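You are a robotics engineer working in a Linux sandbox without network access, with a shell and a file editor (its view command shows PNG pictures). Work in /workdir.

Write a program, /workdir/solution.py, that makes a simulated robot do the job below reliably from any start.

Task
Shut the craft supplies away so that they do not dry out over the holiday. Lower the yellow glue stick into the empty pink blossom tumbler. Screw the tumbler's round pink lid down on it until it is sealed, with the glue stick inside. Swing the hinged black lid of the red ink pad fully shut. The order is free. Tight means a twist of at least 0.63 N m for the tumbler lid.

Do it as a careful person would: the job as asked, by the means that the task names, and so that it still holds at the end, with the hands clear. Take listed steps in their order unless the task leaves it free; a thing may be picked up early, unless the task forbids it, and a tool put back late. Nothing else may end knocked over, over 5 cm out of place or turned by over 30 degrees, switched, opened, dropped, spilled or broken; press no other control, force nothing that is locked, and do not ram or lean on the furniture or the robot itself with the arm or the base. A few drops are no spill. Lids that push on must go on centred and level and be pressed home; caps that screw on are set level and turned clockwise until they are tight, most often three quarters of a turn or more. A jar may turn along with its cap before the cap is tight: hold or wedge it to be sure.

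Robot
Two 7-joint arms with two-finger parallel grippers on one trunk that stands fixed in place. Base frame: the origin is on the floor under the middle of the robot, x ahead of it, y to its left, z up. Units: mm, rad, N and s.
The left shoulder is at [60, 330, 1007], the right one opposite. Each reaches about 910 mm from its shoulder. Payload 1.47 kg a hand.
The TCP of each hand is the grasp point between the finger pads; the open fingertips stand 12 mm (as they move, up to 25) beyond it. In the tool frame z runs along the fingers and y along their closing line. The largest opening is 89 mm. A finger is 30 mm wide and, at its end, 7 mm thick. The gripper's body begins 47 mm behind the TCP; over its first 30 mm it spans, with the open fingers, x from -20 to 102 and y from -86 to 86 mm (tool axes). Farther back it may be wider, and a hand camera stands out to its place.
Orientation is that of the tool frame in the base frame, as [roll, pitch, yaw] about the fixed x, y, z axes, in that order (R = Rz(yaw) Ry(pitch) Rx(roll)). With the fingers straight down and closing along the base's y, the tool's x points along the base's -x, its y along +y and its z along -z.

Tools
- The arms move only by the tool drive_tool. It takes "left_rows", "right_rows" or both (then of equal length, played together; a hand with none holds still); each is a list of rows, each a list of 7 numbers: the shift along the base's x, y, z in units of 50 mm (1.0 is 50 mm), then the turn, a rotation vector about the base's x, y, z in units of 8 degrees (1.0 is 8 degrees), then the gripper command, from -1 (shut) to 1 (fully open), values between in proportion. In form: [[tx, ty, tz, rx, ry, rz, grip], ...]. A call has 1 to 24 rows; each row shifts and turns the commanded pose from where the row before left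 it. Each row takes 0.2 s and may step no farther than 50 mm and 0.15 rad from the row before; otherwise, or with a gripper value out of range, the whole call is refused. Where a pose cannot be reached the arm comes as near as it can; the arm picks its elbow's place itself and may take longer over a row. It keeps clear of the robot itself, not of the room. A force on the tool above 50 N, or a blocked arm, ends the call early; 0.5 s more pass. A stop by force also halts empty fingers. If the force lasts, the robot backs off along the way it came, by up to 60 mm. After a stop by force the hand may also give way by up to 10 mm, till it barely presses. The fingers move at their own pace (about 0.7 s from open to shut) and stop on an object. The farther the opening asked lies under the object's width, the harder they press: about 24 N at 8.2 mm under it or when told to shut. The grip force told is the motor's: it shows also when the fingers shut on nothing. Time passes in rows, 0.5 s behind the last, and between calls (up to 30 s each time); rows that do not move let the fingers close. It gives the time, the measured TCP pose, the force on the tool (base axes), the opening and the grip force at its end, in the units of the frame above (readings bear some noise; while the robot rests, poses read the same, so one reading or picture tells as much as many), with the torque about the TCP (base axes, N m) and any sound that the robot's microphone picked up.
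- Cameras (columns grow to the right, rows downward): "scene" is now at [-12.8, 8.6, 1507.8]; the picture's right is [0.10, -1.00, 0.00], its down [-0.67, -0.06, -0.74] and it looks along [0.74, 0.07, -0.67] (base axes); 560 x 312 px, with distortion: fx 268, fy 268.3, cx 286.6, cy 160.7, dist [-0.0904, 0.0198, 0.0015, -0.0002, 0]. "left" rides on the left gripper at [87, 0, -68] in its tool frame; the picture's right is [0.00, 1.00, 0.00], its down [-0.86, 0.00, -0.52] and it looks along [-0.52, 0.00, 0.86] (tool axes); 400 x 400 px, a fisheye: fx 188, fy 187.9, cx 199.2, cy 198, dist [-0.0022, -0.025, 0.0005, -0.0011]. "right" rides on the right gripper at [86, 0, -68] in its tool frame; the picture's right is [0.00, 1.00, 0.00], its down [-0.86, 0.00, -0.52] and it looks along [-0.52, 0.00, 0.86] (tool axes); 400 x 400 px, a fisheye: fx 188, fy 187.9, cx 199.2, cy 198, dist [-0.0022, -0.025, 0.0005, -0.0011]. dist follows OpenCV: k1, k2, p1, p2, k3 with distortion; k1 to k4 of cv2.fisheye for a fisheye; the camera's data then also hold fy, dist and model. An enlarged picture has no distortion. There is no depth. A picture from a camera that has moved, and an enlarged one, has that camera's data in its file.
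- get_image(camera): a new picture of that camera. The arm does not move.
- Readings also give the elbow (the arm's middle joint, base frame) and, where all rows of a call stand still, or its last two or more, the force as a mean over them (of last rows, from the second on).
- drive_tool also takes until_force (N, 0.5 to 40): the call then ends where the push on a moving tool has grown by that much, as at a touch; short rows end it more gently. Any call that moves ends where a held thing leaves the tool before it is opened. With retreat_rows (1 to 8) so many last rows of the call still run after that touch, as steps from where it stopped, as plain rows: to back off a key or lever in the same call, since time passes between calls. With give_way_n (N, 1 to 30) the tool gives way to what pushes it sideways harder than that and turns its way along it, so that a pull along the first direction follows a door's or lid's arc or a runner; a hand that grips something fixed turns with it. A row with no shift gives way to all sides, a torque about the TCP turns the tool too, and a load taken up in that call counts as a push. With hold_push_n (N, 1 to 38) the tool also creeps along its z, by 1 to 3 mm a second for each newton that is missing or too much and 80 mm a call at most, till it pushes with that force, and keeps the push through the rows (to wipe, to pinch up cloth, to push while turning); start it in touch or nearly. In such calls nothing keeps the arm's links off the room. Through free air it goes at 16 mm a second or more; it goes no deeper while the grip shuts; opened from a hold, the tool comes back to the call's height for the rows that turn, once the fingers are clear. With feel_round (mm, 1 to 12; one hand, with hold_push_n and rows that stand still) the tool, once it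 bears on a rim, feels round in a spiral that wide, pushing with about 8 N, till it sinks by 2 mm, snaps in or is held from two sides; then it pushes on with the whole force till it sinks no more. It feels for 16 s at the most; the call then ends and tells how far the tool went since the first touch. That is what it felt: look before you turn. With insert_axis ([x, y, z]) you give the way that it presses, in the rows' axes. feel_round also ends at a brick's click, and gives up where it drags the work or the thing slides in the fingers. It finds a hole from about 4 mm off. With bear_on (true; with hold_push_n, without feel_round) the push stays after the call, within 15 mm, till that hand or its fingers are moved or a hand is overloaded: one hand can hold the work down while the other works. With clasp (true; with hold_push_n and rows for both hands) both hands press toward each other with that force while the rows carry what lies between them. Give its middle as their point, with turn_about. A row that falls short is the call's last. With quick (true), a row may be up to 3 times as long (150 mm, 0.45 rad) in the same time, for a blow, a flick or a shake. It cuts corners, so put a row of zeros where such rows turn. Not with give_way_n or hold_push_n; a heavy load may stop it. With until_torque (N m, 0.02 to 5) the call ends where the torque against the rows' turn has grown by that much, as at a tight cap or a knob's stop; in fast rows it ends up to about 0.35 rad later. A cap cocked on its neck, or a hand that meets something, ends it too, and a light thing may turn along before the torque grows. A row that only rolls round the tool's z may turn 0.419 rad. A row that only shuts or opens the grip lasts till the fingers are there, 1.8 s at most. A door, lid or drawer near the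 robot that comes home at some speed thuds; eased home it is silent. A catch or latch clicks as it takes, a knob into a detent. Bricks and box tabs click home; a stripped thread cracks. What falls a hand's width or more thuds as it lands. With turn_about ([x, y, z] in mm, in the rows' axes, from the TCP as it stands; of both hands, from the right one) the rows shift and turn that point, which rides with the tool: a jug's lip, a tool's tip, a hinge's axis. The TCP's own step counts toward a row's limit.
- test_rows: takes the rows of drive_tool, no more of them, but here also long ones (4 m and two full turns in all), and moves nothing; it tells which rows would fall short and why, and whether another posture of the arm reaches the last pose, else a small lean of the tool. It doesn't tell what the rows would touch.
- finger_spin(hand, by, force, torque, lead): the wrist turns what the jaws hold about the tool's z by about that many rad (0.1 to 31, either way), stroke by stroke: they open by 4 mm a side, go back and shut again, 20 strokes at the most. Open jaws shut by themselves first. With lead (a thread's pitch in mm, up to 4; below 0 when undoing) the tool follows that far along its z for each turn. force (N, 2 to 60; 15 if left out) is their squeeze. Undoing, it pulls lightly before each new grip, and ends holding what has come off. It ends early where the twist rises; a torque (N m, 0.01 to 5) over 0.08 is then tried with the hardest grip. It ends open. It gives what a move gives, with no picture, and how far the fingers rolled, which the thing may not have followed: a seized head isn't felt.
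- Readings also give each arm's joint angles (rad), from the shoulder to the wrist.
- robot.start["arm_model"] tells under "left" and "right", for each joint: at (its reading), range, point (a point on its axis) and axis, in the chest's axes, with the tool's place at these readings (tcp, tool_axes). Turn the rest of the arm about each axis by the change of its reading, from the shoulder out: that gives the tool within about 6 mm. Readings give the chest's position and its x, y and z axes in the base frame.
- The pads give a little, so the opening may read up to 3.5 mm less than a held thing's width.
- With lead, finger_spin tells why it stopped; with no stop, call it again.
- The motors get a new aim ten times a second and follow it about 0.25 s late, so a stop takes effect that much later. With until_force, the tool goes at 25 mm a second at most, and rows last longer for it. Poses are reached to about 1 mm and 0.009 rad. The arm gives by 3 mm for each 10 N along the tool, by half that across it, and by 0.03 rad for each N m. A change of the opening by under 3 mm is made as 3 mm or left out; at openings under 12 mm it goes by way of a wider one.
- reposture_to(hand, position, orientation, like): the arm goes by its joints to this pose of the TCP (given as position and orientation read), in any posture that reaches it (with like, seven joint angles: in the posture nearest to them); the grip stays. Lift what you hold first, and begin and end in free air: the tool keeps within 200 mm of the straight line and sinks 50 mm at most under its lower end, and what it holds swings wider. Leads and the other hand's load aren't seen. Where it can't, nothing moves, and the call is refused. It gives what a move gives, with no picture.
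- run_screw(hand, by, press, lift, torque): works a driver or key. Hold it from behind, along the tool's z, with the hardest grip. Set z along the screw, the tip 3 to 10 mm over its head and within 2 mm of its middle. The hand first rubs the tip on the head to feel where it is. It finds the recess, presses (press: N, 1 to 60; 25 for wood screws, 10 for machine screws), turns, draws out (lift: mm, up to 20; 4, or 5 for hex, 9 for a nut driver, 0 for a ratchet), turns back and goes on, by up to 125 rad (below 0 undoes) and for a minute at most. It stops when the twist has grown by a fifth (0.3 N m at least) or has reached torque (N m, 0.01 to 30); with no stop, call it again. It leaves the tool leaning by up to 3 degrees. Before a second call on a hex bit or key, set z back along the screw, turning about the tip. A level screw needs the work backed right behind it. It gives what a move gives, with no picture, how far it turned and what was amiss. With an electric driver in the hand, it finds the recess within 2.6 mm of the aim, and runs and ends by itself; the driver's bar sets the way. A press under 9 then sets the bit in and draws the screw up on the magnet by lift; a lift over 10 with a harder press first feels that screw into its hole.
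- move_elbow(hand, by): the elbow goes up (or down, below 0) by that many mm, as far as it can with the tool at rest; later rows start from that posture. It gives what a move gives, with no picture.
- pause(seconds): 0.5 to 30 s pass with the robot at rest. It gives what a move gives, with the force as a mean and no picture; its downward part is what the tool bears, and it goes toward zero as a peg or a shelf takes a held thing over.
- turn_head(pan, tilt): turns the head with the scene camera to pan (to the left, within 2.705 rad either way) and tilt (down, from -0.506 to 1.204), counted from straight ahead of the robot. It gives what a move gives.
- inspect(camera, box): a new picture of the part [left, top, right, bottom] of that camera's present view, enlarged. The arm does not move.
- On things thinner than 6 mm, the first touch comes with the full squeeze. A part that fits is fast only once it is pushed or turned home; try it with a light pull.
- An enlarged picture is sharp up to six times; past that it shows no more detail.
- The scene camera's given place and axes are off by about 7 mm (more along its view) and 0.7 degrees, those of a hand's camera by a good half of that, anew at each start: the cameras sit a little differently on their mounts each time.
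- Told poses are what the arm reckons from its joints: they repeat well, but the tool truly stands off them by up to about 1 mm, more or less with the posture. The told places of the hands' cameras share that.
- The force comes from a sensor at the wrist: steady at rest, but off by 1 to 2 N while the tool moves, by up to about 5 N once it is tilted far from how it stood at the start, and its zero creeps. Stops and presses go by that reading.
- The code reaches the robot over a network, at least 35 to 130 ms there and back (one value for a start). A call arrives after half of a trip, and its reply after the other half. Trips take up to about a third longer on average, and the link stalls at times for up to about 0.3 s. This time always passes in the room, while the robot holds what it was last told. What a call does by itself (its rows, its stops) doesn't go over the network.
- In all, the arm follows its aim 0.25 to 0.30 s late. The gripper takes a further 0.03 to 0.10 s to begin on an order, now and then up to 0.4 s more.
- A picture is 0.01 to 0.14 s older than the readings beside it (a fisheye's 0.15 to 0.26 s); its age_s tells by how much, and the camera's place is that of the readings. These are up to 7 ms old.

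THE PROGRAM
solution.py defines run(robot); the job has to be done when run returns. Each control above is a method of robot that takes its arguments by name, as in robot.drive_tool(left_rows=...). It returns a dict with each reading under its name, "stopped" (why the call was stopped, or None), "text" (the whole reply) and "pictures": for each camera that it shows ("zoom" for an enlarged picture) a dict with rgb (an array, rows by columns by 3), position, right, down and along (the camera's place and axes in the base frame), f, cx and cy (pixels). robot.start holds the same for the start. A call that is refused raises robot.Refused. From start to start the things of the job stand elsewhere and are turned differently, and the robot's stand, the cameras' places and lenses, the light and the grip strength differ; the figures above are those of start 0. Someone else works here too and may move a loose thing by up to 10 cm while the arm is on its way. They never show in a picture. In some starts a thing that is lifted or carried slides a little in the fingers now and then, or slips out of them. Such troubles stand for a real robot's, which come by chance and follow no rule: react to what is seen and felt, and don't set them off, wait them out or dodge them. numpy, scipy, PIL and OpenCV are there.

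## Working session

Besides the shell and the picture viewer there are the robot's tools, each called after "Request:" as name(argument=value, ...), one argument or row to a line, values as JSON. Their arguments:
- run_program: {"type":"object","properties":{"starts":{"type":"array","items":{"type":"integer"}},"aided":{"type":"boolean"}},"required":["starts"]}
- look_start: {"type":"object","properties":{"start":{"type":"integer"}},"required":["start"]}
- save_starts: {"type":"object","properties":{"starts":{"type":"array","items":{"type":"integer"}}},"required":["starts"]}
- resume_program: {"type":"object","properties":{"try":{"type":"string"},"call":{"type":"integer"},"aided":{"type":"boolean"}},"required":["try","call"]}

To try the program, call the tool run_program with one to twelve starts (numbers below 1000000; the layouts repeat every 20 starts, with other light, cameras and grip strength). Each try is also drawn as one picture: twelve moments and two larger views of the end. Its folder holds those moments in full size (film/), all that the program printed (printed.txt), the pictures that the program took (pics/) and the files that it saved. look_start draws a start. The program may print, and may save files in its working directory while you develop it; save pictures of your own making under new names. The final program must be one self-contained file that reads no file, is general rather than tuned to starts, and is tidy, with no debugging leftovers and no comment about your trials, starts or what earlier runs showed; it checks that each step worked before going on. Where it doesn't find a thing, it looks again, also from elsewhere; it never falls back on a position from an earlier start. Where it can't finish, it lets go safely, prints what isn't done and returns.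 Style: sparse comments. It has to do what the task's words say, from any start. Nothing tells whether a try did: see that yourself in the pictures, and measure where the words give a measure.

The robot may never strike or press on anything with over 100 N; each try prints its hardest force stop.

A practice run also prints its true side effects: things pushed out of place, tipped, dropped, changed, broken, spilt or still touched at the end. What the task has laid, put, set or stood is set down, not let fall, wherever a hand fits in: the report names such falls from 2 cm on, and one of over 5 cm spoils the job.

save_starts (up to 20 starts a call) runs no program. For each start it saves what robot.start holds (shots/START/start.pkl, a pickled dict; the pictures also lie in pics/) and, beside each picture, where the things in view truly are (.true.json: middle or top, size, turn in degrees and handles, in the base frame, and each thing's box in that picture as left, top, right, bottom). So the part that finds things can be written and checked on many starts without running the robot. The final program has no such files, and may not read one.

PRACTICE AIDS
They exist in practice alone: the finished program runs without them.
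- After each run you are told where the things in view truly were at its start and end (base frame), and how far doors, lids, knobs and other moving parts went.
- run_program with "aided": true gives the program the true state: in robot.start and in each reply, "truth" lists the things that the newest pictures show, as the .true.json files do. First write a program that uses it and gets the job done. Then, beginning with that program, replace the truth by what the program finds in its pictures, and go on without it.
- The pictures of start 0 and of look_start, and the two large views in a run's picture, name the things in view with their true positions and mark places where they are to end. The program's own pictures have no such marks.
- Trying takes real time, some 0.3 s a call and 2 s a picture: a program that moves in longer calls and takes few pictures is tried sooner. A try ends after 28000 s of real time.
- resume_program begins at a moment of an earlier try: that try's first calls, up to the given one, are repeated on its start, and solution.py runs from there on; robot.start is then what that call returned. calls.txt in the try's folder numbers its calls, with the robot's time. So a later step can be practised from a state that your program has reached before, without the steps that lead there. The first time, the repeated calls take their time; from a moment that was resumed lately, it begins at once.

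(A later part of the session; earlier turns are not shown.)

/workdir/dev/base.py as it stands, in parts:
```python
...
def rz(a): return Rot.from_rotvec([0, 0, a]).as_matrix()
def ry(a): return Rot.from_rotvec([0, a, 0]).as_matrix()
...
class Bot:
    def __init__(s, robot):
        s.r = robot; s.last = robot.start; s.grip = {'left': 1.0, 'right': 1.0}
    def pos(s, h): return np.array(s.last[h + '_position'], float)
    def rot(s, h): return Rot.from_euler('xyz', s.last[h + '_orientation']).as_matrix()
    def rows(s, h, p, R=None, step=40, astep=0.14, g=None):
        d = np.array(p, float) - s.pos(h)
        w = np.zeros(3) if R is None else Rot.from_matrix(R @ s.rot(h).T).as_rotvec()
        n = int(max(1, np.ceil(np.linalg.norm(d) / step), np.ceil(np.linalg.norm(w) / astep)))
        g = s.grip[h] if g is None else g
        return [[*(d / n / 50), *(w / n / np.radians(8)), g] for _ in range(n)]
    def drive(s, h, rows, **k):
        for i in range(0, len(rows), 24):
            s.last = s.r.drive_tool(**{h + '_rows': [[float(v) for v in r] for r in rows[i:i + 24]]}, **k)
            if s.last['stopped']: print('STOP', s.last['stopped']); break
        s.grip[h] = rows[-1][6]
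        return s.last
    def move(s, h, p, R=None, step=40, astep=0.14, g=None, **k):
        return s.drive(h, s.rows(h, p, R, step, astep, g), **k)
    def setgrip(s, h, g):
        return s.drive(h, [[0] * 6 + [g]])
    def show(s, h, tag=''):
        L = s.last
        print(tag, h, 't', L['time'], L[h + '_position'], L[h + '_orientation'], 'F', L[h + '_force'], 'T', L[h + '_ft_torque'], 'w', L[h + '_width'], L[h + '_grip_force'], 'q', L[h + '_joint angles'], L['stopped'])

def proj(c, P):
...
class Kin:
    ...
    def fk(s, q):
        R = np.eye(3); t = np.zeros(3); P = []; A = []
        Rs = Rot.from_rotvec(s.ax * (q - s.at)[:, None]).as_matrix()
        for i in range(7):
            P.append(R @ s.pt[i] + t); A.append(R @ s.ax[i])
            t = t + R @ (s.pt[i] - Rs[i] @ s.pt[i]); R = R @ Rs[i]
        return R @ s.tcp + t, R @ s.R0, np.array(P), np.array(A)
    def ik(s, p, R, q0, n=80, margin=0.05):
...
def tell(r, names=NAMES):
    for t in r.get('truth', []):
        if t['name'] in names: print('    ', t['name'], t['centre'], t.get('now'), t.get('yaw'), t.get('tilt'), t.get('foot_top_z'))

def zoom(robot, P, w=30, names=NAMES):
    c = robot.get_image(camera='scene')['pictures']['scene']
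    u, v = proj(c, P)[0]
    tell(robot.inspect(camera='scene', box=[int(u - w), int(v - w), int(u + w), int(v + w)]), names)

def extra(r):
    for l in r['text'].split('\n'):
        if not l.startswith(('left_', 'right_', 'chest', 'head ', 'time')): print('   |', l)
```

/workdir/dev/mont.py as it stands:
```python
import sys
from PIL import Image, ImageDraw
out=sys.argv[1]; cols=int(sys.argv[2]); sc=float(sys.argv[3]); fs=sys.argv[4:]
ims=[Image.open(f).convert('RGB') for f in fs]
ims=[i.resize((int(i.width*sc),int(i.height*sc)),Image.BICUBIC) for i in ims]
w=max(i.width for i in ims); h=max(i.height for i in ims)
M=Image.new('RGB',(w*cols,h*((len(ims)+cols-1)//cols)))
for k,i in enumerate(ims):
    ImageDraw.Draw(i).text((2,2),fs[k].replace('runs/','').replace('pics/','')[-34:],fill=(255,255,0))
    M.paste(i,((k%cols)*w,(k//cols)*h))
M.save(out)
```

```bash
cd /workdir; D=$(ls -d runs/* | tail -1); cut -c1-200 $D/printed.txt | grep -v "ink pad"; ls $D/pics/*.png | xargs -n1 basename | tr '\n' ' '
```

```text
repost right t 5.0 [500.2, -199.9, 1049.9] [3.138, -0.002, -2.845] F [0.1, 0.1, -0.1] T [-0.02, 0.02, 0.01] w 88.7 0.2 q [1.34, -0.131, -0.995, 1.878, -0.108, 1.339, -3.061] None
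 right t 7.4 [607.5, -5.1, 1005.2] [-3.137, 0.003, -2.843] F [0.3, -0.2, 0.0] T [0.02, 0.04, 0.0] w 58.0 0.0 q [3.063, -1.054, -1.649, 1.018, -1.093, 1.773, -2.473] None
zero right t 8.2 [606.9, -5.2, 1005.8] [-3.137, 0.003, -2.841] F [0.3, 0.1, 0.0] T [0.0, 0.04, 0.0] w 58.0 0.1 q [3.061, -1.052, -1.649, 1.019, -1.093, 1.773, -2.475] None
zero right t 9.0 [607.0, -5.2, 1005.9] [-3.137, 0.005, -2.841] F [0.1, 0.0, 0.0] T [0.0, 0.03, -0.01] w 58.0 0.1 q [3.061, -1.052, -1.649, 1.019, -1.093, 1.773, -2.475] None
zero right t 9.8 [607.0, -5.2, 1005.8] [-3.137, 0.003, -2.841] F [0.3, -0.1, 0.0] T [0.02, 0.05, 0.0] w 58.0 0.0 q [3.061, -1.052, -1.649, 1.019, -1.093, 1.773, -2.475] None
+0.5x right t 10.6 [608.1, -5.4, 1006.0] [-3.137, 0.003, -2.841] F [0.0, 0.0, 0.0] T [-0.01, 0.02, 0.01] w 58.0 0.1 q [3.067, -1.054, -1.653, 1.011, -1.093, 1.775, -2.478] None
+0.5x right t 11.4 [607.8, -5.0, 1006.0] [-3.137, 0.005, -2.841] F [0.2, 0.0, 0.0] T [0.0, 0.02, 0.01] w 58.0 0.0 q [3.063, -1.068, -1.625, 1.012, -1.119, 1.787, -2.471] None
+0.5x right t 12.2 [607.8, -5.1, 1005.8] [-3.137, 0.005, -2.841] F [0.1, 0.0, 0.0] T [0.0, 0.02, 0.01] w 58.0 0.0 q [3.065, -1.068, -1.625, 1.012, -1.119, 1.787, -2.471] None
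+0.5x right t 13.1 [610.1, -6.0, 1005.7] [3.138, 0.007, -2.841] F [0.2, -0.1, -0.1] T [0.01, 0.06, 0.0] w 58.0 0.0 q [3.06, -1.108, -1.559, 1.007, -1.18, 1.815, -2.464] None
-10z right t 13.9 [609.1, -5.3, 996.0] [3.138, 0.007, -2.843] F [0.2, 0.1, 0.1] T [-0.01, 0.04, 0.01] w 58.0 0.1 q [3.04, -1.121, -1.559, 1.045, -1.182, 1.792, -2.449] None
-10z right t 14.7 [608.8, -4.8, 985.6] [3.138, 0.007, -2.841] F [0.0, 0.0, -0.1] T [0.0, 0.01, 0.01] w 58.0 0.1 q [3.025, -1.133, -1.56, 1.079, -1.187, 1.773, -2.438] None
-10z right t 15.5 [609.3, -4.9, 975.1] [3.138, 0.007, -2.841] F [0.0, -0.1, 0.1] T [0.01, 0.0, 0.0] w 58.0 0.0 q [3.009, -1.147, -1.564, 1.108, -1.19, 1.754, -2.429] None
abs right t 16.5 [619.0, 15.3, 909.7] [-3.136, -0.004, -2.843] F [0.2, 0.3, -0.1] T [-0.03, 0.04, -0.01] w 58.0 0.2 q [3.063, -1.236, -1.639, 1.098, -1.243, 1.67, -2.417] None
abs right t 17.3 [619.9, 19.6, 900.9] [3.138, 0.002, -2.841] F [0.2, 0.4, 0.0] T [-0.04, 0.04, 0.01] w 58.0 0.2 q [3.063, -1.285, -1.587, 1.103, -1.306, 1.681, -2.403] None
abs right t 18.1 [621.3, 17.8, 900.0] [3.136, 0.002, -2.852] F [0.1, 0.0, 0.1] T [0.01, 0.02, -0.01] w 58.0 0.1 q [3.061, -1.306, -1.557, 1.1, -1.337, 1.698, -2.395] None
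 right t 19.4 [619.5, 21.0, 847.8] [-3.14, 0.0, -2.838] F [-0.1, 0.2, 0.1] T [-0.02, 0.0, -0.01] w 58.0 0.1 q [3.039, -1.37, -1.606, 1.168, -1.374, 1.62, -2.379] None
gripped right t 20.6 [619.6, 20.7, 848.0] [3.141, 0.0, -2.84] F [0.2, 0.0, 0.0] T [0.01, 0.04, 0.0] w 24.9 27.9 q [3.035, -1.37, -1.606, 1.171, -1.374, 1.618, -2.375] None
     glue stick [620.0, 20.0, 789.0] None -90.0 1 [740.0, 838.0]
     blossom tumbler [640.0, -100.0, 811.0] None -90.0 0 [740.0, 882.0]
     tumbler lid [600.0, -250.0, 751.0] None -90.0 0 [740.0, 763.0]
 right t 21.9 [621.0, 18.6, 896.5] [3.141, 0.0, -2.84] F [0.1, -0.1, -0.4] T [0.02, 0.03, -0.01] w 24.9 28.0 q [3.065, -1.323, -1.539, 1.1, -1.363, 1.709, -2.402] None
 right t 24.3 [639.9, -100.3, 1000.6] [-3.136, 0.002, -2.838] F [0.0, 0.4, 0.1] T [-0.01, 0.03, 0.0] w 24.9 28.2 q [2.834, -1.169, -1.436, 1.121, -1.26, 1.857, -2.56] None
 right t 26.0 [640.6, -99.9, 914.4] [3.14, 0.002, -2.847] F [0.0, -0.1, -0.4] T [0.01, 0.02, -0.01] w 24.9 27.4 q [2.742, -1.304, -1.473, 1.318, -1.333, 1.726, -2.485] None
STOP stopped in row 19 (right hand): the force on the tool changed by as much as was asked; the commanded pose now lies on the row's line, as far along as the tool got
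 right t 30.5 [639.9, -99.5, 847.5] [3.14, 0.0, -2.843] F [0.3, 0.3, 0.3] T [0.01, 0.04, 0.0] w 24.9 27.8 q [2.71, -1.382, -1.552, 1.4, -1.386, 1.621, -2.464] stopped in row 19 (right hand): the force
   | right joints allow a turn about the tool's z of: [5.585, -0.524]
   | stopped in row 19 (right hand): the force on the tool changed by as much as was asked; the commanded pose now lies on the row's line, as far along as the tool got
     glue stick [640.0, -100.0, 789.0] None -90.0 0 [740.0, 837.0]
     blossom tumbler [693.0, -195.0, 776.0] None -161.0 88 [721.0, 831.0]
     tumbler lid [536.0, -274.0, 751.0] None -97.0 0 [740.0, 763.0]
 right t 31.7 [640.0, -99.5, 847.5] [3.14, -0.002, -2.843] F [0.1, 0.2, 0.2] T [0.02, 0.04, 0.01] w 24.9 27.7 q [2.71, -1.382, -1.552, 1.4, -1.386, 1.621, -2.466] None
opened right t 32.7 [640.0, -99.5, 847.5] [3.14, -0.002, -2.843] F [0.1, 0.2, 0.0] T [-0.02, 0.03, 0.0] w 31.3 0.0 q [2.71, -1.382, -1.552, 1.4, -1.386, 1.621, -2.466] None
   | right joints allow a turn about the tool's z of: [5.585, -0.524]
     glue stick [640.0, -100.0, 788.0] None -90.0 0 [740.0, 837.0]
     blossom tumbler [693.0, -195.0, 776.0] None -161.0 88 [721.0, 831.0]
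     tumbler lid [536.0, -274.0, 751.0] None -97.0 0 [740.0, 763.0]
 right t 35.0 [640.4, -99.5, 957.9] [3.14, -0.002, -2.843] F [0.1, -0.1, 0.0] T [0.02, 0.01, 0.0] w 31.3 0.0 q [2.78, -1.222, -1.47, 1.227, -1.267, 1.775, -2.524] None
     glue stick [640.0, -100.0, 788.0] None -90.0 0 [740.0, 837.0]
     blossom tumbler [693.0, -195.0, 776.0] None -161.0 88 [721.0, 831.0]
     tumbler lid [536.0, -274.0, 751.0] None -97.0 0 [740.0, 763.0]
 right t 36.7 [599.6, -250.6, 950.2] [-3.136, 0.002, -2.836] F [0.3, -0.2, -0.3] T [0.03, 0.04, -0.01] w 88.7 0.1 q [2.274, -1.285, -1.323, 1.656, -1.262, 1.784, -2.588] None
 right t 39.1 [599.4, -250.6, 785.5] [-3.141, 0.003, -2.836] F [0.2, 0.1, 0.0] T [-0.01, 0.04, 0.0] w 88.7 0.1 q [2.218, -1.487, -1.567, 1.824, -1.491, 1.55, -2.546] None
 right t 42.7 [599.9, -250.7, 756.8] [-3.14, 0.003, -2.845] F [0.1, 0.0, -0.2] T [0.0, 0.02, 0.0] w 88.7 0.1 q [2.222, -1.513, -1.62, 1.826, -1.531, 1.506, -2.536] None
   | right joints allow a turn about the tool's z of: [5.585, -0.524]
     glue stick [640.0, -100.0, 788.0] None -90.0 0 [740.0, 837.0]
     blossom tumbler [693.0, -195.0, 776.0] None -161.0 88 [721.0, 831.0]
     tumbler lid [536.0, -274.0, 751.0] None -97.0 0 [740.0, 763.0]
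     glue stick [640.0, -100.0, 788.0] None -90.0 0 [740.0, 837.0]
     blossom tumbler [693.0, -195.0, 776.0] None -161.0 88 [721.0, 831.0]
     tumbler lid [536.0, -274.0, 751.0] None -97.0 0 [740.0, 763.0]
gripped right t 44.7 [600.8, -250.5, 764.2] [-3.142, 0.002, -2.843] F [-2.2, -2.0, 11.9] T [-0.11, 0.25, 0.01] w 0.0 22.5 q [2.225, -1.506, -1.607, 1.819, -1.517, 1.517, -2.539] None
     glue stick [640.0, -100.0, 788.0] None -90.0 0 [740.0, 837.0]
     blossom tumbler [693.0, -195.0, 776.0] None -161.0 88 [721.0, 831.0]
     tumbler lid [536.0, -274.0, 751.0] None -97.0 0 [740.0, 763.0]
 right t 46.4 [598.7, -249.8, 943.3] [3.138, 0.003, -2.845] F [0.0, -0.1, 0.0] T [0.01, 0.01, -0.01] w 0.0 22.5 q [2.264, -1.297, -1.33, 1.676, -1.265, 1.768, -2.576] None
     glue stick [640.0, -100.0, 788.0] None -90.0 0 [740.0, 837.0]
     blossom tumbler [693.0, -195.0, 776.0] None -161.0 88 [721.0, 831.0]
     tumbler lid [536.0, -274.0, 751.0] None -97.0 0 [740.0, 763.0]
     glue stick [640.0, -100.0, 788.0] None -90.0 0 [740.0, 837.0]
     blossom tumbler [693.0, -195.0, 776.0] None -161.0 88 [721.0, 831.0]
     tumbler lid [536.0, -274.0, 751.0] None -97.0 0 [740.0, 763.0]
000_left.png 000_right.png 000_scene.png 023_scene.png 024_zoom.png 025_right.png 027_right.png 030_right.png 033_right.png 035_scene.png 036_zoom.png 037_right.png 040_scene.png 041_zoom.png 043_right.png 048_zoom.png 050_zoom.png 051_scene.png 052_zoom.png 054_zoom.png 056_zoom.png 057_scene.png 058_zoom.png 
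```

```bash
cd /workdir; cat > dev/k.py <<'EOF'
import sys; sys.path.insert(0,'dev')
from base import *
np.set_printoptions(precision=2,suppress=True,linewidth=170)
st=pickle.load(open('shots/5/start.pkl','rb'))
k=Kin(st,'left')
SIDE=np.array([[0,0,1.],[0,-1,0],[1,0,0]])  # cols: x up, y -> -y, z -> +x
print(np.linalg.det(SIDE))
rng=np.random.default_rng(0)
for T in ([640,-100,797],[660,-130,797],[785,-147,797],[590,-150,797]):
  b=np.arctan2(T[1]-330,T[0]-60)
  for da in (0,0.3,-0.3):
    R=rz(b+da)@SIDE
    sols=[]
    for i in range(60):
        q0=np.array([-b,0.9,0,1.3,rng.uniform(-3,3),rng.uniform(-1.5,2),rng.uniform(-3,3)])
        q,ok=k.ik(np.array(T,float),R,q0)
        if ok:
            _,_,P,_=k.fk(q); sols.append((P[4][2],q,P[3]))
    sols.sort(key=lambda s:-s[0])
    print(T,round(b,2),da,len(sols))
    for s in sols[::max(1,len(sols)//4)]: print('   ',round(s[0]),s[1],s[2])
# desk edge
import json
for s in (0,5,14):
    d=pickle.load(open(f'shots/{s}/start.pkl','rb')); c=d['pictures']['scene']
    xs=np.arange(300,1300,2.); ys=np.arange(700,-900,-2.)
    G=np.array([[x,y,740] for x in xs[::-1] for y in ys])
    uv=proj(c,G).reshape(len(xs),len(ys),2).astype(np.float32)
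    im=cv2.remap(c['rgb'],uv[...,0],uv[...,1],cv2.INTER_LINEAR)
    for x in range(300,1300,100): cv2.line(im,(0,int((1298-x)/2)),(20,int((1298-x)/2)),(255,255,0)); cv2.putText(im,str(x),(22,int((1298-x)/2)+4),0,0.4,(255,255,0))
    for y in range(-800,700,100): cv2.putText(im,'|'+str(y),(int((700-y)/2),490),0,0.35,(255,255,0))
    cv2.imwrite(f'pics/top{s}.png',im[...,::-1])
EOF
python3 dev/k.py; python3 dev/mont.py pics/a.png 2 1 pics/top{0,5,14}.png
```

```text
1.0
[640, -100, 797] -0.64 0 33
    871 [0.28 0.94 0.38 1.81 3.   1.12 2.9 ] [ 310.05  237.56 1139.23]
    866 [0.06 1.05 0.62 1.8  2.91 1.08 2.72] [ 332.8   283.23 1116.3 ]
    781 [ 1.43  2.01 -1.36  1.63  0.58 -0.94  1.36] [147.99  79.54 872.43]
    734 [ 1.09  1.49 -0.68  1.52  0.32 -1.19  0.59] [226.23  83.75 989.69]
    721 [ 0.61  1.34  0.04  1.5  -0.02 -1.26 -0.03] [ 302.26  157.97 1023.58]
[640, -100, 797] -0.64 0.3 46
    872 [ 0.86  0.92 -0.12  1.76 -2.63  1.12  3.  ] [ 236.41  132.46 1142.75]
    870 [ 0.63  0.92  0.14  1.78 -2.74  1.2   2.86] [ 269.27  168.1  1143.23]
    840 [-0.15  1.41  1.01  1.8   3.    1.31  2.18] [ 356.95  330.12 1026.24]
    737 [ 0.43  1.52  0.63  1.33  0.11 -1.34 -0.66] [314.69 178.28 981.09]
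    721 [ 0.88  1.38 -0.1   1.39  0.56 -1.2  -0.11] [ 253.67  104.07 1010.83]
[640, -100, 797] -0.64 -0.3 46
    872 [-0.    1.06  0.6   1.72  2.45  0.92  3.  ] [ 336.95  301.35 1112.03]
    869 [ 0.75  0.93 -0.25  1.78  2.78  1.22 -2.8 ] [ 263.94  159.11 1140.31]
    766 [-0.35  2.01  1.3   1.66 -0.84 -0.52 -1.15] [320.69 372.29 869.89]
    729 [-0.08  1.6   0.81  1.51 -0.89 -0.88 -0.46] [353.97 315.08 963.35]
    721 [ 0.23  1.41  0.34  1.42 -0.68 -1.12 -0.07] [ 344.77  243.64 1005.07]
[660, -130, 797] -0.65 0 36
    871 [0.33 1.02 0.37 1.65 3.   1.03 2.9 ] [ 313.87  222.95 1119.45]
    862 [ 1.3   1.21 -0.76  1.63 -2.84  0.96 -2.59] [ 171.16   62.52 1075.39]
    735 [ 0.22  1.58  0.75  1.34 -0.36 -1.07 -0.63] [337.23 229.62 966.74]
    724 [ 0.44  1.45  0.36  1.31 -0.17 -1.13 -0.29] [320.46 186.68 993.57]
[660, -130, 797] -0.65 0.3 44
    872 [ 0.92  1.01 -0.19  1.59 -2.6   1.01  3.  ] [ 235.12  117.54 1119.97]
    871 [ 0.74  0.99  0.02  1.61 -2.68  1.08  2.89] [ 261.06  144.03 1123.42]
    779 [ 0.28  2.01  1.53  1.14 -0.49 -1.13 -1.33] [299.22 206.07 880.63]
    724 [ 1.26  1.63 -0.77  1.27  0.93 -0.82  0.3 ] [183.96  65.06 952.04]
[660, -130, 797] -0.65 -0.3 45
    872 [0.02 1.17 0.66 1.54 2.4  0.8  3.  ] [ 344.7   290.96 1084.28]
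    870 [ 0.59  0.99 -0.06  1.61  2.7   1.09 -2.87] [ 288.65  179.23 1123.41]
    839 [ 1.38  1.46 -1.03  1.64 -3.    1.22 -2.16] [ 160.34   49.84 1011.94]
    729 [ 0.65  1.51 -0.33  1.12 -0.33 -1.18  0.47] [305.15 164.39 974.75]
    721 [ 0.28  1.5   0.36  1.2  -0.73 -1.    0.01] [338.89 230.27 978.25]
[785, -147, 797] -0.58 0 14
    872 [0.43 1.41 0.33 0.8  2.98 0.61 2.95] [ 322.84  190.48 1004.99]
    870 [0.36 1.44 0.49 0.79 2.9  0.59 2.85] [328.3  201.55 998.59]
    867 [0.3  1.49 0.66 0.78 2.81 0.57 2.75] [332.86 212.59 989.28]
    863 [ 0.93  1.57 -0.88  0.76 -2.7   0.52 -2.63] [267.11 118.67 975.13]
    859 [0.19 1.63 1.05 0.74 2.61 0.48 2.53] [336.64 229.29 963.63]
[785, -147, 797] -0.58 0.3 20
    871 [ 0.99  1.76 -1.46  0.64 -1.32  0.22  2.92] [261.84 119.75 946.77]
    864 [ 0.62  1.43  0.06  0.75 -2.6   0.71  2.64] [300.15 154.56 996.53]
    839 [0.24 1.66 1.08 0.8  3.   0.81 2.15] [329.59 214.99 955.55]
    839 [0.24 1.66 1.08 0.8  3.   0.81 2.15] [329.59 215.   955.53]
[785, -147, 797] -0.58 -0.3 21
    871 [ 0.2   1.68  1.2   0.63  1.6   0.31 -2.93] [333.41 223.9  956.59]
    863 [ 0.56  1.43 -0.11  0.76  2.62  0.72 -2.63] [314.63 176.32 996.69]
    855 [ 0.74  1.47 -0.52  0.79  2.9   0.8  -2.44] [296.94 150.76 989.74]
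    839 [ 0.92  1.66 -1.08  0.8  -3.    0.81 -2.15] [272.26 127.87 955.41]
    819 [ 0.96  1.93 -1.67  0.75 -2.59  0.71 -1.87] [261.08 133.75 908.9 ]
[590, -150, 797] -0.74 0 33
    871 [0.37 0.93 0.38 1.84 3.   1.13 2.9 ] [ 298.7   215.53 1142.93]
    782 [-0.07  2.01  1.35  1.66 -0.58 -0.95 -1.37] [323.26 298.19 871.98]
    735 [ 0.26  1.49  0.69  1.56 -0.33 -1.21 -0.61] [336.14 220.31 990.55]
    725 [ 0.46  1.38  0.4   1.54 -0.19 -1.26 -0.34] [ 317.    180.23 1015.83]
    721 [ 0.68  1.33  0.07  1.53 -0.04 -1.28 -0.06] [ 287.62  139.36 1027.18]
[590, -150, 797] -0.74 0.3 49
    872 [ 0.95  0.9  -0.1   1.79 -2.64  1.14  3.  ] [ 216.09  118.7  1146.85]
    871 [ 0.81  0.9   0.06  1.8  -2.7   1.19  2.92] [ 239.23  138.79 1148.01]
    828 [ 1.86  2.01 -1.53  1.53 -2.29  0.14 -1.99] [ 34.5   61.82 880.44]
    736 [ 0.53  1.49  0.61  1.37  0.13 -1.37 -0.64] [299.02 153.83 987.15]
    721 [ 1.1   1.38 -0.28  1.45  0.65 -1.16  0.03] [ 207.63   71.64 1011.92]
[590, -150, 797] -0.74 -0.3 48
    872 [0.09 1.04 0.59 1.75 2.45 0.94 3.  ] [ 331.06  275.56 1117.08]
    866 [ 1.    0.96 -0.42  1.82  2.86  1.28 -2.71] [ 222.77  116.54 1135.48]
    841 [ 1.54  1.4  -1.    1.84 -3.    1.33 -2.18] [ 114.37   38.2  1028.96]
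    724 [ 0.14  1.48  0.61  1.5  -0.8  -1.01 -0.3 ] [348.5  259.   990.31]
```

View /workdir/pics/a.png

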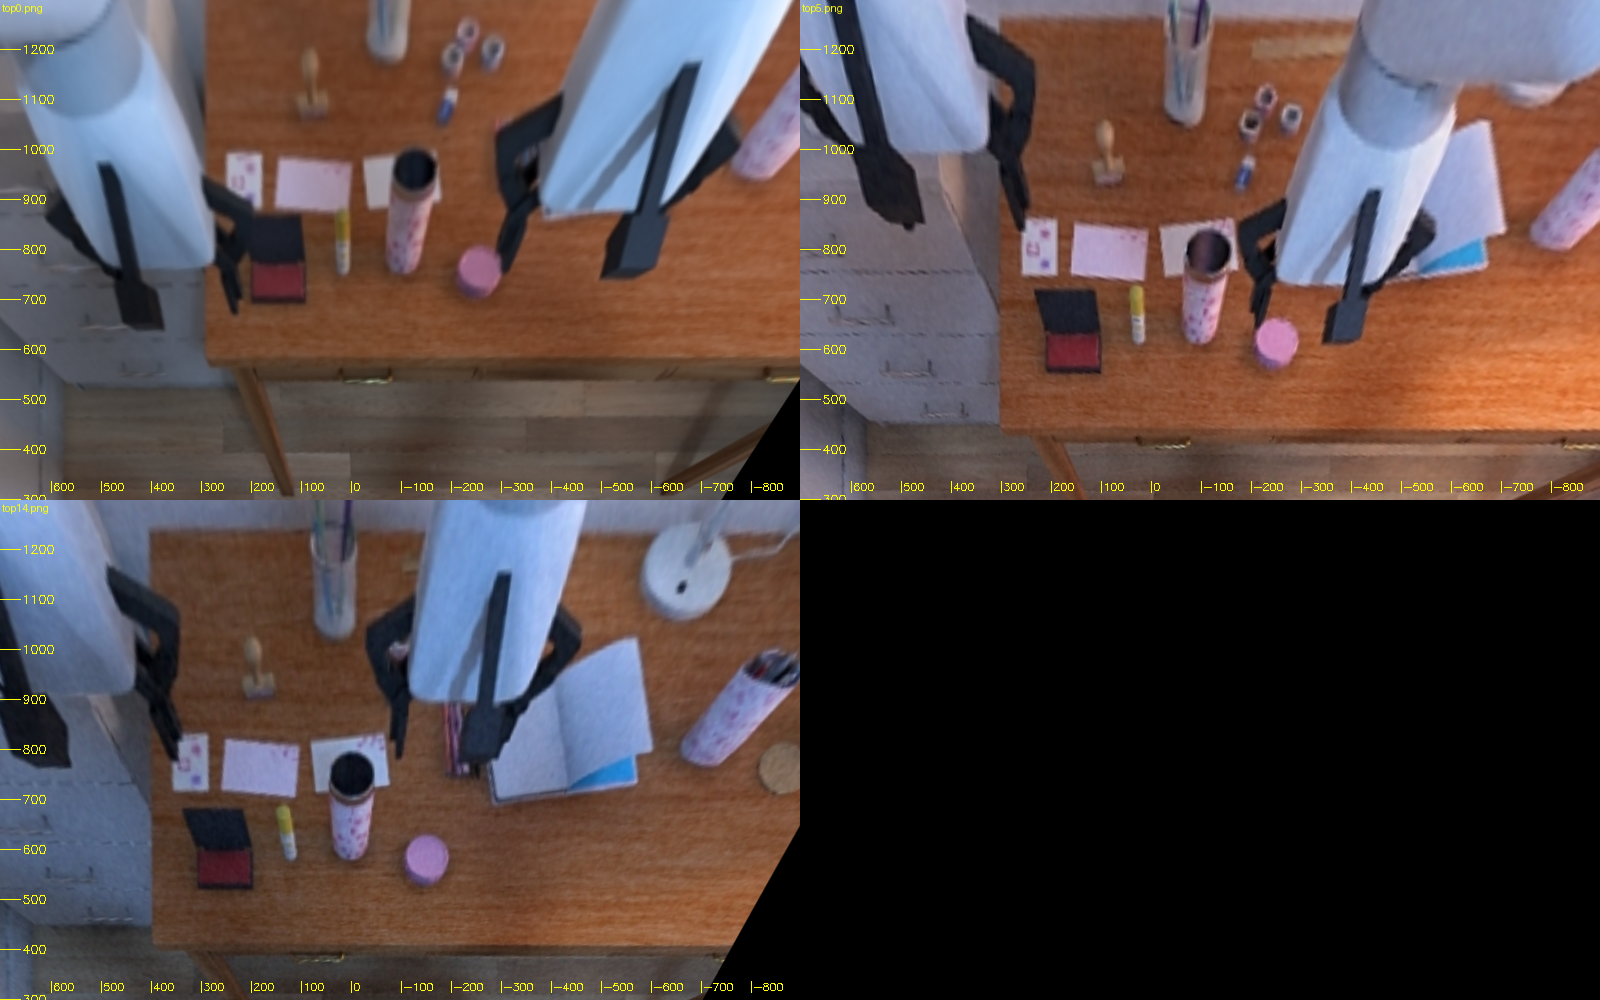

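```bash
cd /workdir; cat >> dev/base.py <<'EOF'

SIDE = np.array([[0, 0, 1.], [0, -1, 0], [1, 0, 0]])
def top(yaw, lean=0.0):
    return rz(yaw) @ ry(-lean) @ np.diag([1.0, -1, -1])
def go(b, h, p, R, tol=4, **k):
    b.move(h, p, R, **k)
    e = np.linalg.norm(b.pos(h) - p)
    if e > tol and not b.last['stopped']:
        b.show(h, 'SHORT'); extra(b.last); raise RuntimeError('short')
def repost(b, h, p, R, seed):
    k = Kin(b.r.start, h)
    q, ok = k.ik(np.array(p, float), R, np.array(seed, float))
    print('ik', ok, q.round(2))
    b.last = b.r.reposture_to(hand=h, position=[float(v) for v in p], orientation=[float(v) for v in Rot.from_matrix(R).as_euler('xyz')], like=[float(v) for v in q])
    b.show(h, 'repost'); extra(b.last)
EOF
cat dev/base.py > solution.py; cat >> solution.py <<'EOF'

def run(robot):
    b = Bot(robot)
    N = ('glue stick', 'blossom tumbler', 'tumbler lid')
    repost(b, 'left', [620, 380, 1080], top(0), [0, 0.4, 0, 1.4, 0, 1.2, 0])
    repost(b, 'right', [620, -380, 1080], top(0), [0, 0.4, 0, 1.4, 0, 1.2, 0])
    robot.turn_head(pan=0.0, tilt=0.85)
    R = top(0.3)
    h = 'right'
    go(b, h, [620, -150, 1000], R, g=0.3); b.show(h)
    go(b, h, [620, 20, 980], R, g=0.3); b.show(h)
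    print(robot.test_rows(right_rows=[[0, 0, 3, 0, 0, 0, 1], [2, 0, 0, 0, 0, 0, 1]]))
    for k in range(3):
        go(b, h, [620, 20, 900], R); b.show(h, 'abs')
    for k in range(4):
        b.drive(h, [[0.01] + [0] * 5 + [0.3]]); b.show(h, '+0.5x')
    for k in range(4):
        b.drive(h, [[0, 0.01] + [0] * 4 + [0.3]]); b.show(h, '+0.5y')
    go(b, h, [620, 20, 837 + 25 - 20], R, step=20); b.show(h)
    b.setgrip(h, -1); b.show(h, 'gripped'); zoom(robot, [620, 20, 820], 40, N); robot.get_image(camera=h)
    go(b, h, [620, 20, 900], R); b.show(h); robot.get_image(camera=h)
    go(b, h, [600, -10, 995], R); b.show(h); robot.get_image(camera=h)
    go(b, h, [640, -100, 995], R); go(b, h, [640, -100, 995], R); b.show(h); robot.get_image(camera=h)
    go(b, h, [640, -100, 915], R, step=20); b.show(h); robot.get_image(camera=h)
    b.move(h, [640, -100, 835], R, step=4, until_force=3); b.show(h); extra(b.last); zoom(robot, [640, -100, 880], 30, N); robot.get_image(camera=h)
    b.last = robot.pause(seconds=0.5); b.show(h)
    b.setgrip(h, 31 / 44.5 - 1); b.show(h, 'opened'); extra(b.last); zoom(robot, [640, -100, 880], 30, N)
    go(b, h, b.pos(h) + [0, 0, 110], R, step=15); b.show(h); tell(robot.get_image(camera=h), N)
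    R = top(0.15 + 2.6)
    go(b, h, [600, -250, 950], R, g=1); b.show(h)
    go(b, h, [600, -250, 790], R); go(b, h, [600, -250, 785], R); b.show(h); robot.inspect(camera=h, box=[80, 80, 320, 320])
    b.move(h, [600, -250, 760], R, step=2, until_force=3); b.show(h); extra(b.last);  tell(robot.inspect(camera=h, box=[80, 80, 320, 320]), N); zoom(robot, [600, -250, 770], 30, N)
    b.setgrip(h, -1); b.show(h, 'gripped'); tell(robot.inspect(camera=h, box=[80, 80, 320, 320]), N)
    go(b, h, b.pos(h) + [0, 0, 160], R); b.show(h); tell(robot.inspect(camera=h, box=[80, 80, 320, 320]), N); zoom(robot, [600, -250, 920], 30, N)
    RL = rz(-0.25) @ SIDE
    d = RL[:, 2]
    T = np.array([640, -100, 797.])
    repost(b, 'left', [560, 150, 1000], rz(0.1) @ SIDE, [0.6, 0.5, 0.1, 1.9, -2.6, 1.2, 2.8])
    go(b, 'left', T - 110 * d + [0, 0, 150], RL); b.show('left')
    go(b, 'left', T - 110 * d, RL); b.show('left'); robot.get_image(camera='left')
    go(b, 'left', T - 5 * d, RL, step=15); b.show('left'); robot.get_image(camera='left')
    b.setgrip('left', -1); b.show('left', 'gripped'); robot.get_image(camera='left'); zoom(robot, [640, -100, 820], 50, N)
EOF
```

```text
(no output)
```

Request:
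run_program(
  starts=[5],
  aided=true,
)

```text
start 5: the program crashed; ended at 38 s after 40 calls; force stops 0; side effects: none; picture: runs/005_start5/film.png
truly, at the start (base frame, mm): glue stick middle [620.0, 20.0, 788.0], turned -90.0 degrees; tumbler top [640.0, -100.0, 744.0], turned -90.0 degrees; blossom tumbler middle [640.0, -100.0, 811.0], turned -90.0 degrees; ink pad lid middle [634.0, 150.0, 784.0], turned to 100.6 degrees (shut 0.0, open 180.0); tumbler lid middle [600.0, -250.0, 751.0], turned -90.0 degrees
truly, at the end (base frame, mm): glue stick middle [641.0, -100.0, 792.0], turned -87.0 degrees; tumbler top [640.0, -101.0, 744.0], turned -89.0 degrees; blossom tumbler middle [640.0, -101.0, 811.0], turned -89.0 degrees; ink pad lid middle [634.0, 150.0, 784.0], turned to 100.6 degrees (shut 0.0, open 180.0); tumbler lid middle [600.0, -250.0, 751.0], turned -90.0 degrees; white postcard middle [800.0, -100.0, 740.0], turned -84.0 degrees; left desk drawer middle [649.0, -29.0, 653.0], slid to 0.0 (shut 0.0, open 330.0); pink postcard middle [790.0, 80.0, 740.0], turned -95.0 degrees; coral felt pen cap middle [795.0, -295.0, 746.0], turned -87.0 degrees; ink pad middle [584.0, 150.0, 747.0], turned -90.0 degrees; rose highlighter cap middle [791.0, -314.0, 746.0], turned -83.0 degrees; pale pink highlighter cap middle [794.0, -329.0, 745.0], turned -82.0 degrees; brown gel pen tip middle [771.0, -346.0, 746.0], slid to -0.0 (shut 0.0, open 4.0); coral felt pen middle [851.0, -292.0, 745.0], turned -87.0 degrees; rose highlighter middle [847.0, -307.0, 745.0], turned -83.0 degrees; brown gel pen middle [830.0, -337.0, 745.0], turned -81.0 degrees
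truly, parts that move: ink pad lid turns from 0 (shut) to 180 (open) degrees: 100.6 at the start, 100.6 to 100.6 on the way, 100.6 at the end; left desk drawer slides from 0 (shut) to 330 (open) mm: 0 at the start, 0 to 0 on the way, 0 at the end; brown gel pen tip slides from 0 (shut) to 4 (open) mm: -0 at the start, -0 to -0 on the way, -0 at the end
, -0.01] w 24.9 27.3 q [0.283, 0.576, 0.127, 1.403, -0.077, 1.166, 0.12] None
STOP stopped in row 16 (right hand): the force on the tool changed by as much as was asked; the commanded pose now lies on the row's line, as far along as the tool got
 right t 33.8 [640.7, -99.6, 858.1] [3.14, -0.002, 0.3] F [-0.4, 0.0, 0.3] T [0.0, 0.01, 0.01] w 24.9 28.2 q [0.284, 0.63, 0.122, 1.482, -0.086, 1.033, 0.127] stopped in row 16 (right hand): the force on the tool changed by as much as was asked; the commanded pose now lies on the row's line, as far along as the tool got
   | right joints allow a turn about the tool's z of: [3.316, -3.491]
   | stopped in row 16 (right hand): the force on the tool changed by as much as was asked; the commanded pose now lies on the row's line, as far along as the tool got
     glue stick [640.0, -100.0, 805.0] None -90.0 0 [757.0, 854.0]
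     blossom tumbler [640.0, -100.0, 811.0] None -90.0 0 [740.0, 882.0]
     tumbler lid [600.0, -250.0, 751.0] None -90.0 0 [740.0, 763.0]
 right t 35.0 [640.6, -101.0, 858.2] [3.14, -0.002, 0.3] F [0.0, 0.5, 0.2] T [-0.01, 0.02, 0.0] w 24.9 28.0 q [0.284, 0.628, 0.122, 1.484, -0.086, 1.033, 0.126] None
opened right t 36.0 [641.3, -100.2, 861.6] [3.14, -0.007, 0.3] F [-1.1, 0.3, 4.3] T [0.01, -0.03, 0.01] w 30.7 0.0 q [0.284, 0.623, 0.122, 1.484, -0.086, 1.033, 0.126] None
   | right joints allow a turn about the tool's z of: [3.316, -3.491]
     glue stick [641.0, -100.0, 793.0] None -87.0 0 [744.0, 841.0]
     blossom tumbler [640.0, -101.0, 811.0] None -89.0 0 [740.0, 882.0]
     tumbler lid [600.0, -250.0, 751.0] None -90.0 0 [740.0, 763.0]
SHORT right t 38.4 [639.9, -100.3, 967.8] [-3.136, 0.009, 0.302] F [0.1, 0.2, -0.5] T [-0.02, 0.02, 0.0] w 31.3 0.1 q [0.284, 0.557, 0.131, 1.278, -0.066, 1.319, 0.112] None
   | right joints allow a turn about the tool's z of: [3.142, -3.316]
Traceback (most recent call last):
  File "solution.py", line 131, in run
    go(b, h, b.pos(h) + [0, 0, 110], R, step=15); b.show(h); tell(robot.get_image(camera=h), N)
    ~~^^^^^^^^^^^^^^^^^^^^^^^^^^^^^^^^^^^^^^^^^^
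  File "solution.py", line 97, in go
    b.show(h, 'SHORT'); extra(b.last); raise RuntimeError('short')
                                       ^^^^^^^^^^^^^^^^^^^^^^^^^^^
RuntimeError: short
```

```bash
cd /workdir; D=$(ls -d runs/* | tail -1); cut -c1-330 $D/printed.txt | head -42; ls $D/pics/*.png | xargs -n1 basename | tr '\n' ' '
```

```text
ik True [-0.07  0.31 -0.02  1.32  0.01  1.51 -0.09]
repost left t 3.6 [620.1, 380.4, 1079.7] [-3.141, 0.003, -0.002] F [-0.3, 0.3, 0.1] T [-0.04, -0.04, 0.0] w 88.7 0.1 q [-0.056, 0.316, -0.045, 1.314, 0.014, 1.517, -0.101] None
ik True [-0.07  0.31 -0.02  1.32  0.01  1.51 -0.09]
repost right t 6.9 [620.5, -380.0, 1079.7] [-3.142, 0.002, 0.0] F [0.1, 0.0, 0.0] T [0.0, 0.02, -0.01] w 88.7 0.0 q [-0.052, 0.316, -0.045, 1.312, 0.014, 1.515, -0.098] None
 right t 10.1 [619.2, -149.3, 1000.7] [3.138, 0.0, 0.302] F [0.2, 0.1, 0.1] T [0.01, 0.02, -0.01] w 58.0 0.0 q [0.22, 0.394, 0.122, 1.428, -0.052, 1.321, 0.044] None
 right t 11.7 [620.3, 19.4, 980.2] [-3.137, -0.004, 0.298] F [0.3, -0.1, 0.5] T [0.03, 0.05, 0.0] w 58.0 0.0 q [0.469, 0.73, 0.164, 0.967, -0.106, 1.447, 0.305] None
{'stopped': None, 'text': 'right hand would fall short: row 1, 2 (row 1: the arm is stretched; short by 83.0 mm and 0.0 rad; no clear posture reaches the last pose from here)', 'right hand would fall short': 'row 1, 2 (row 1: the arm is stretched; short by 83.0 mm and 0.0 rad; no clear posture reaches the last pose from here)', 
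abs right t 13.1 [619.5, 20.4, 899.1] [3.14, 0.001, 0.3] F [0.0, 0.1, -0.3] T [0.0, 0.01, 0.01] w 58.0 0.0 q [0.461, 0.744, 0.159, 1.175, -0.115, 1.232, 0.318] None
abs right t 13.9 [621.0, 20.1, 900.4] [3.14, 0.0, 0.3] F [0.1, 0.0, -0.1] T [0.0, 0.02, 0.0] w 58.0 0.1 q [0.461, 0.745, 0.159, 1.168, -0.115, 1.236, 0.316] None
abs right t 14.7 [619.4, 20.2, 900.1] [3.14, 0.0, 0.3] F [0.1, 0.0, -0.2] T [0.0, 0.01, 0.0] w 58.0 0.1 q [0.461, 0.74, 0.159, 1.18, -0.115, 1.23, 0.318] None
+0.5x right t 15.4 [619.5, 20.1, 900.3] [3.14, 0.0, 0.3] F [0.0, 0.0, -0.1] T [0.01, 0.01, 0.0] w 58.0 0.1 q [0.461, 0.74, 0.159, 1.178, -0.115, 1.232, 0.318] None
+0.5x right t 16.3 [620.4, 20.0, 900.4] [3.14, 0.0, 0.3] F [0.1, 0.0, -0.1] T [0.0, 0.03, 0.0] w 58.0 0.0 q [0.461, 0.744, 0.159, 1.171, -0.115, 1.234, 0.316] None
+0.5x right t 17.1 [620.3, 20.0, 900.5] [3.14, 0.0, 0.3] F [0.1, -0.1, 0.0] T [0.01, 0.02, 0.0] w 58.0 0.1 q [0.461, 0.744, 0.159, 1.171, -0.115, 1.234, 0.316] None
+0.5x right t 17.9 [621.5, 20.1, 900.1] [3.14, 0.0, 0.3] F [0.1, 0.1, 0.1] T [0.0, 0.03, 0.0] w 58.0 0.1 q [0.461, 0.749, 0.159, 1.164, -0.115, 1.237, 0.314] None
+0.5y right t 18.7 [621.5, 20.1, 900.2] [3.14, 0.0, 0.3] F [0.1, 0.1, 0.0] T [0.0, 0.01, 0.0] w 58.0 0.1 q [0.461, 0.747, 0.159, 1.166, -0.115, 1.237, 0.314] None
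+0.5y right t 19.5 [621.3, 21.1, 900.2] [3.14, 0.0, 0.3] F [0.1, -0.1, 0.1] T [0.01, 0.02, -0.01] w 58.0 0.0 q [0.463, 0.75, 0.159, 1.161, -0.115, 1.239, 0.316] None
+0.5y right t 20.3 [621.4, 21.0, 900.3] [3.14, 0.0, 0.3] F [0.2, -0.2, 0.1] T [0.02, 0.03, -0.01] w 58.0 0.2 q [0.463, 0.75, 0.159, 1.161, -0.115, 1.239, 0.316] None
+0.5y right t 21.1 [621.3, 22.1, 900.2] [3.14, 0.0, 0.3] F [0.1, 0.0, -0.1] T [0.0, 0.02, -0.01] w 58.0 0.0 q [0.464, 0.752, 0.159, 1.157, -0.115, 1.241, 0.318] None
 right t 22.3 [620.6, 19.7, 842.2] [-3.136, 0.0, 0.3] F [0.1, -0.1, 0.0] T [0.02, 0.02, 0.0] w 58.0 0.0 q [0.454, 0.791, 0.155, 1.262, -0.119, 1.096, 0.318] None
gripped right t 23.5 [620.4, 19.3, 841.7] [-3.136, 0.0, 0.3] F [0.2, -0.1, 0.0] T [-0.02, 0.03, 0.0] w 24.9 28.4 q [0.454, 0.791, 0.155, 1.262, -0.119, 1.094, 0.318] None
     glue stick [620.0, 19.0, 789.0] None -90.0 1 [740.0, 837.0]
     blossom tumbler [640.0, -100.0, 811.0] None -90.0 0 [740.0, 882.0]
     tumbler lid [600.0, -250.0, 751.0] None -90.0 0 [740.0, 763.0]
 right t 24.6 [618.9, 20.3, 900.3] [3.14, 0.0, 0.3] F [0.2, 0.0, -0.5] T [0.02, 0.05, 0.01] w 24.9 27.6 q [0.463, 0.738, 0.157, 1.182, -0.113, 1.23, 0.318] None
 right t 26.0 [600.9, -10.4, 995.3] [3.14, -0.002, 0.298] F [0.1, 0.2, -0.4] T [-0.01, 0.03, 0.0] w 24.9 28.1 q [0.428, 0.571, 0.164, 1.183, -0.091, 1.395, 0.283] None
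 right t 28.2 [639.5, -99.7, 995.4] [3.141, -0.002, 0.3] F [0.2, 0.1, -0.3] T [-0.02, 0.04, 0.0] w 24.9 28.0 q [0.29, 0.545, 0.133, 1.22, -0.07, 1.379, 0.115] None
 right t 29.9 [640.7, -100.2, 914.7] [3.141, -0.002, 0.3] F [0.1, 0.0, -0.3] T [-0.01, 0.02, -0.01] w 24.9 27.3 q [0.283, 0.576, 0.127, 1.403, -0.077, 1.166, 0.12] None
STOP stopped in row 16 (right hand): the force on the tool changed by as much as was asked; the commanded pose now lies on the row's line, as far along as the tool got
 right t 33.8 [640.7, -99.6, 858.1] [3.14, -0.002, 0.3] F [-0.4, 0.0, 0.3] T [0.0, 0.01, 0.01] w 24.9 28.2 q [0.284, 0.63, 0.122, 1.482, -0.086, 1.033, 0.127] stopped in row 16 (right hand): the force on the tool changed by as much as was asked; the commanded pose now lies on the row's line, as far along as the tool got
   | right joints allow a turn about the tool's z of: [3.316, -3.491]
   | stopped in row 16 (right hand): the force on the tool changed by as much as was asked; the commanded pose now lies on the row's line, as far along as the tool got
     glue stick [640.0, -100.0, 805.0] None -90.0 0 [757.0, 854.0]
     blossom tumbler [640.0, -100.0, 811.0] None -90.0 0 [740.0, 882.0]
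     tumbler lid [600.0, -250.0, 751.0] None -90.0 0 [740.0, 763.0]
 right t 35.0 [640.6, -101.0, 858.2] [3.14, -0.002, 0.3] F [0.0, 0.5, 0.2] T [-0.01, 0.02, 0.0] w 24.9 28.0 q [0.284, 0.628, 0.122, 1.484, -0.086, 1.033, 0.126] None
opened right t 36.0 [641.3, -100.2, 861.6] [3.14, -0.007, 0.3] F [-1.1, 0.3, 4.3] T [0.01, -0.03, 0.01] w 30.7 0.0 q [0.284, 0.623, 0.122, 1.484, -0.086, 1.033, 0.126] None
   | right joints allow a turn about the tool's z of: [3.316, -3.491]
     glue stick [641.0, -100.0, 793.0] None -87.0 0 [744.0, 841.0]
     blossom tumbler [640.0, -101.0, 811.0] None -89.0 0 [740.0, 882.0]
     tumbler lid [600.0, -250.0, 751.0] None -90.0 0 [740.0, 763.0]
SHORT right t 38.4 [639.9, -100.3, 967.8] [-3.136, 0.009, 0.302] F [0.1, 0.2, -0.5] T [-0.02, 0.02, 0.0] w 31.3 0.1 q [0.284, 0.557, 0.131, 1.278, -0.066, 1.319, 0.112] None
   | right joints allow a turn about the tool's z of: [3.142, -3.316]
000_left.png 000_right.png 000_scene.png 023_scene.png 024_zoom.png 025_right.png 027_right.png 029_right.png 032_right.png 035_right.png 037_scene.png 038_zoom.png 039_right.png 042_scene.png 043_zoom.png 
```

```bash
cd /workdir; python3 - <<'EOF'
s=open('dev/base.py').read()
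s=s.replace("s.grip = {'left': 1.0, 'right': 1.0}\n","s.grip = {h: min(1.0, robot.start[h + '_width'] / 44.3 - 1) if robot.start[h + '_grip_force'] < 5 else -1.0 for h in ('left', 'right')}\n        s.cmd = {}\n        s.sync('left'); s.sync('right')\n    def sync(s, h): s.cmd[h] = (s.pos(h), s.rot(h))\n")
s=s.replace("d = np.array(p, float) - s.pos(h)","d = np.array(p, float) - s.cmd[h][0]").replace("R @ s.rot(h).T","R @ s.cmd[h][1].T")
s=s.replace("""        s.grip[h] = rows[-1][6]
""","""        s.grip[h] = rows[-1][6]
        p, R = s.cmd[h]
        for r in rows:
            p = p + 50 * np.array(r[:3]); R = Rot.from_rotvec(np.radians(8) * np.array(r[3:6])).as_matrix() @ R
        s.cmd[h] = (p, R)
        if s.last['stopped'] or 'hold_push_n' in k: s.sync(h)
""")
s=s.replace("    b.show(h, 'repost'); extra","    b.cmd[h] = (np.array(p, float), R)\n    b.show(h, 'repost'); extra")
s=s.replace("L[h + '_joint angles'], L['stopped'])","L[h + '_joint angles'])")
s=s.replace("if s.last['stopped']: print('STOP', s.last['stopped']); break","if s.last['stopped']: break")
open('dev/base.py','w').write(s)
s=open('solution.py').read()
r=s[s.index('\ndef run(robot)'):]
a=r.index("    print(robot.test_rows"); b=r.index("    go(b, h, [620, 20, 837")
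r=r[:a]+r[b:]
r=r.replace("837 + 25 - 20","837 + 25 - 12").replace("995]","1005]").replace("b.setgrip(h, 31 / 44.5 - 1)","b.move(h, b.pos(h) + [0, 0, 2], R); b.setgrip(h, 29 / 44.5 - 1)")
open('solution.py','w').write(open('dev/base.py').read()+r)
EOF
```

```text
(no output)
```

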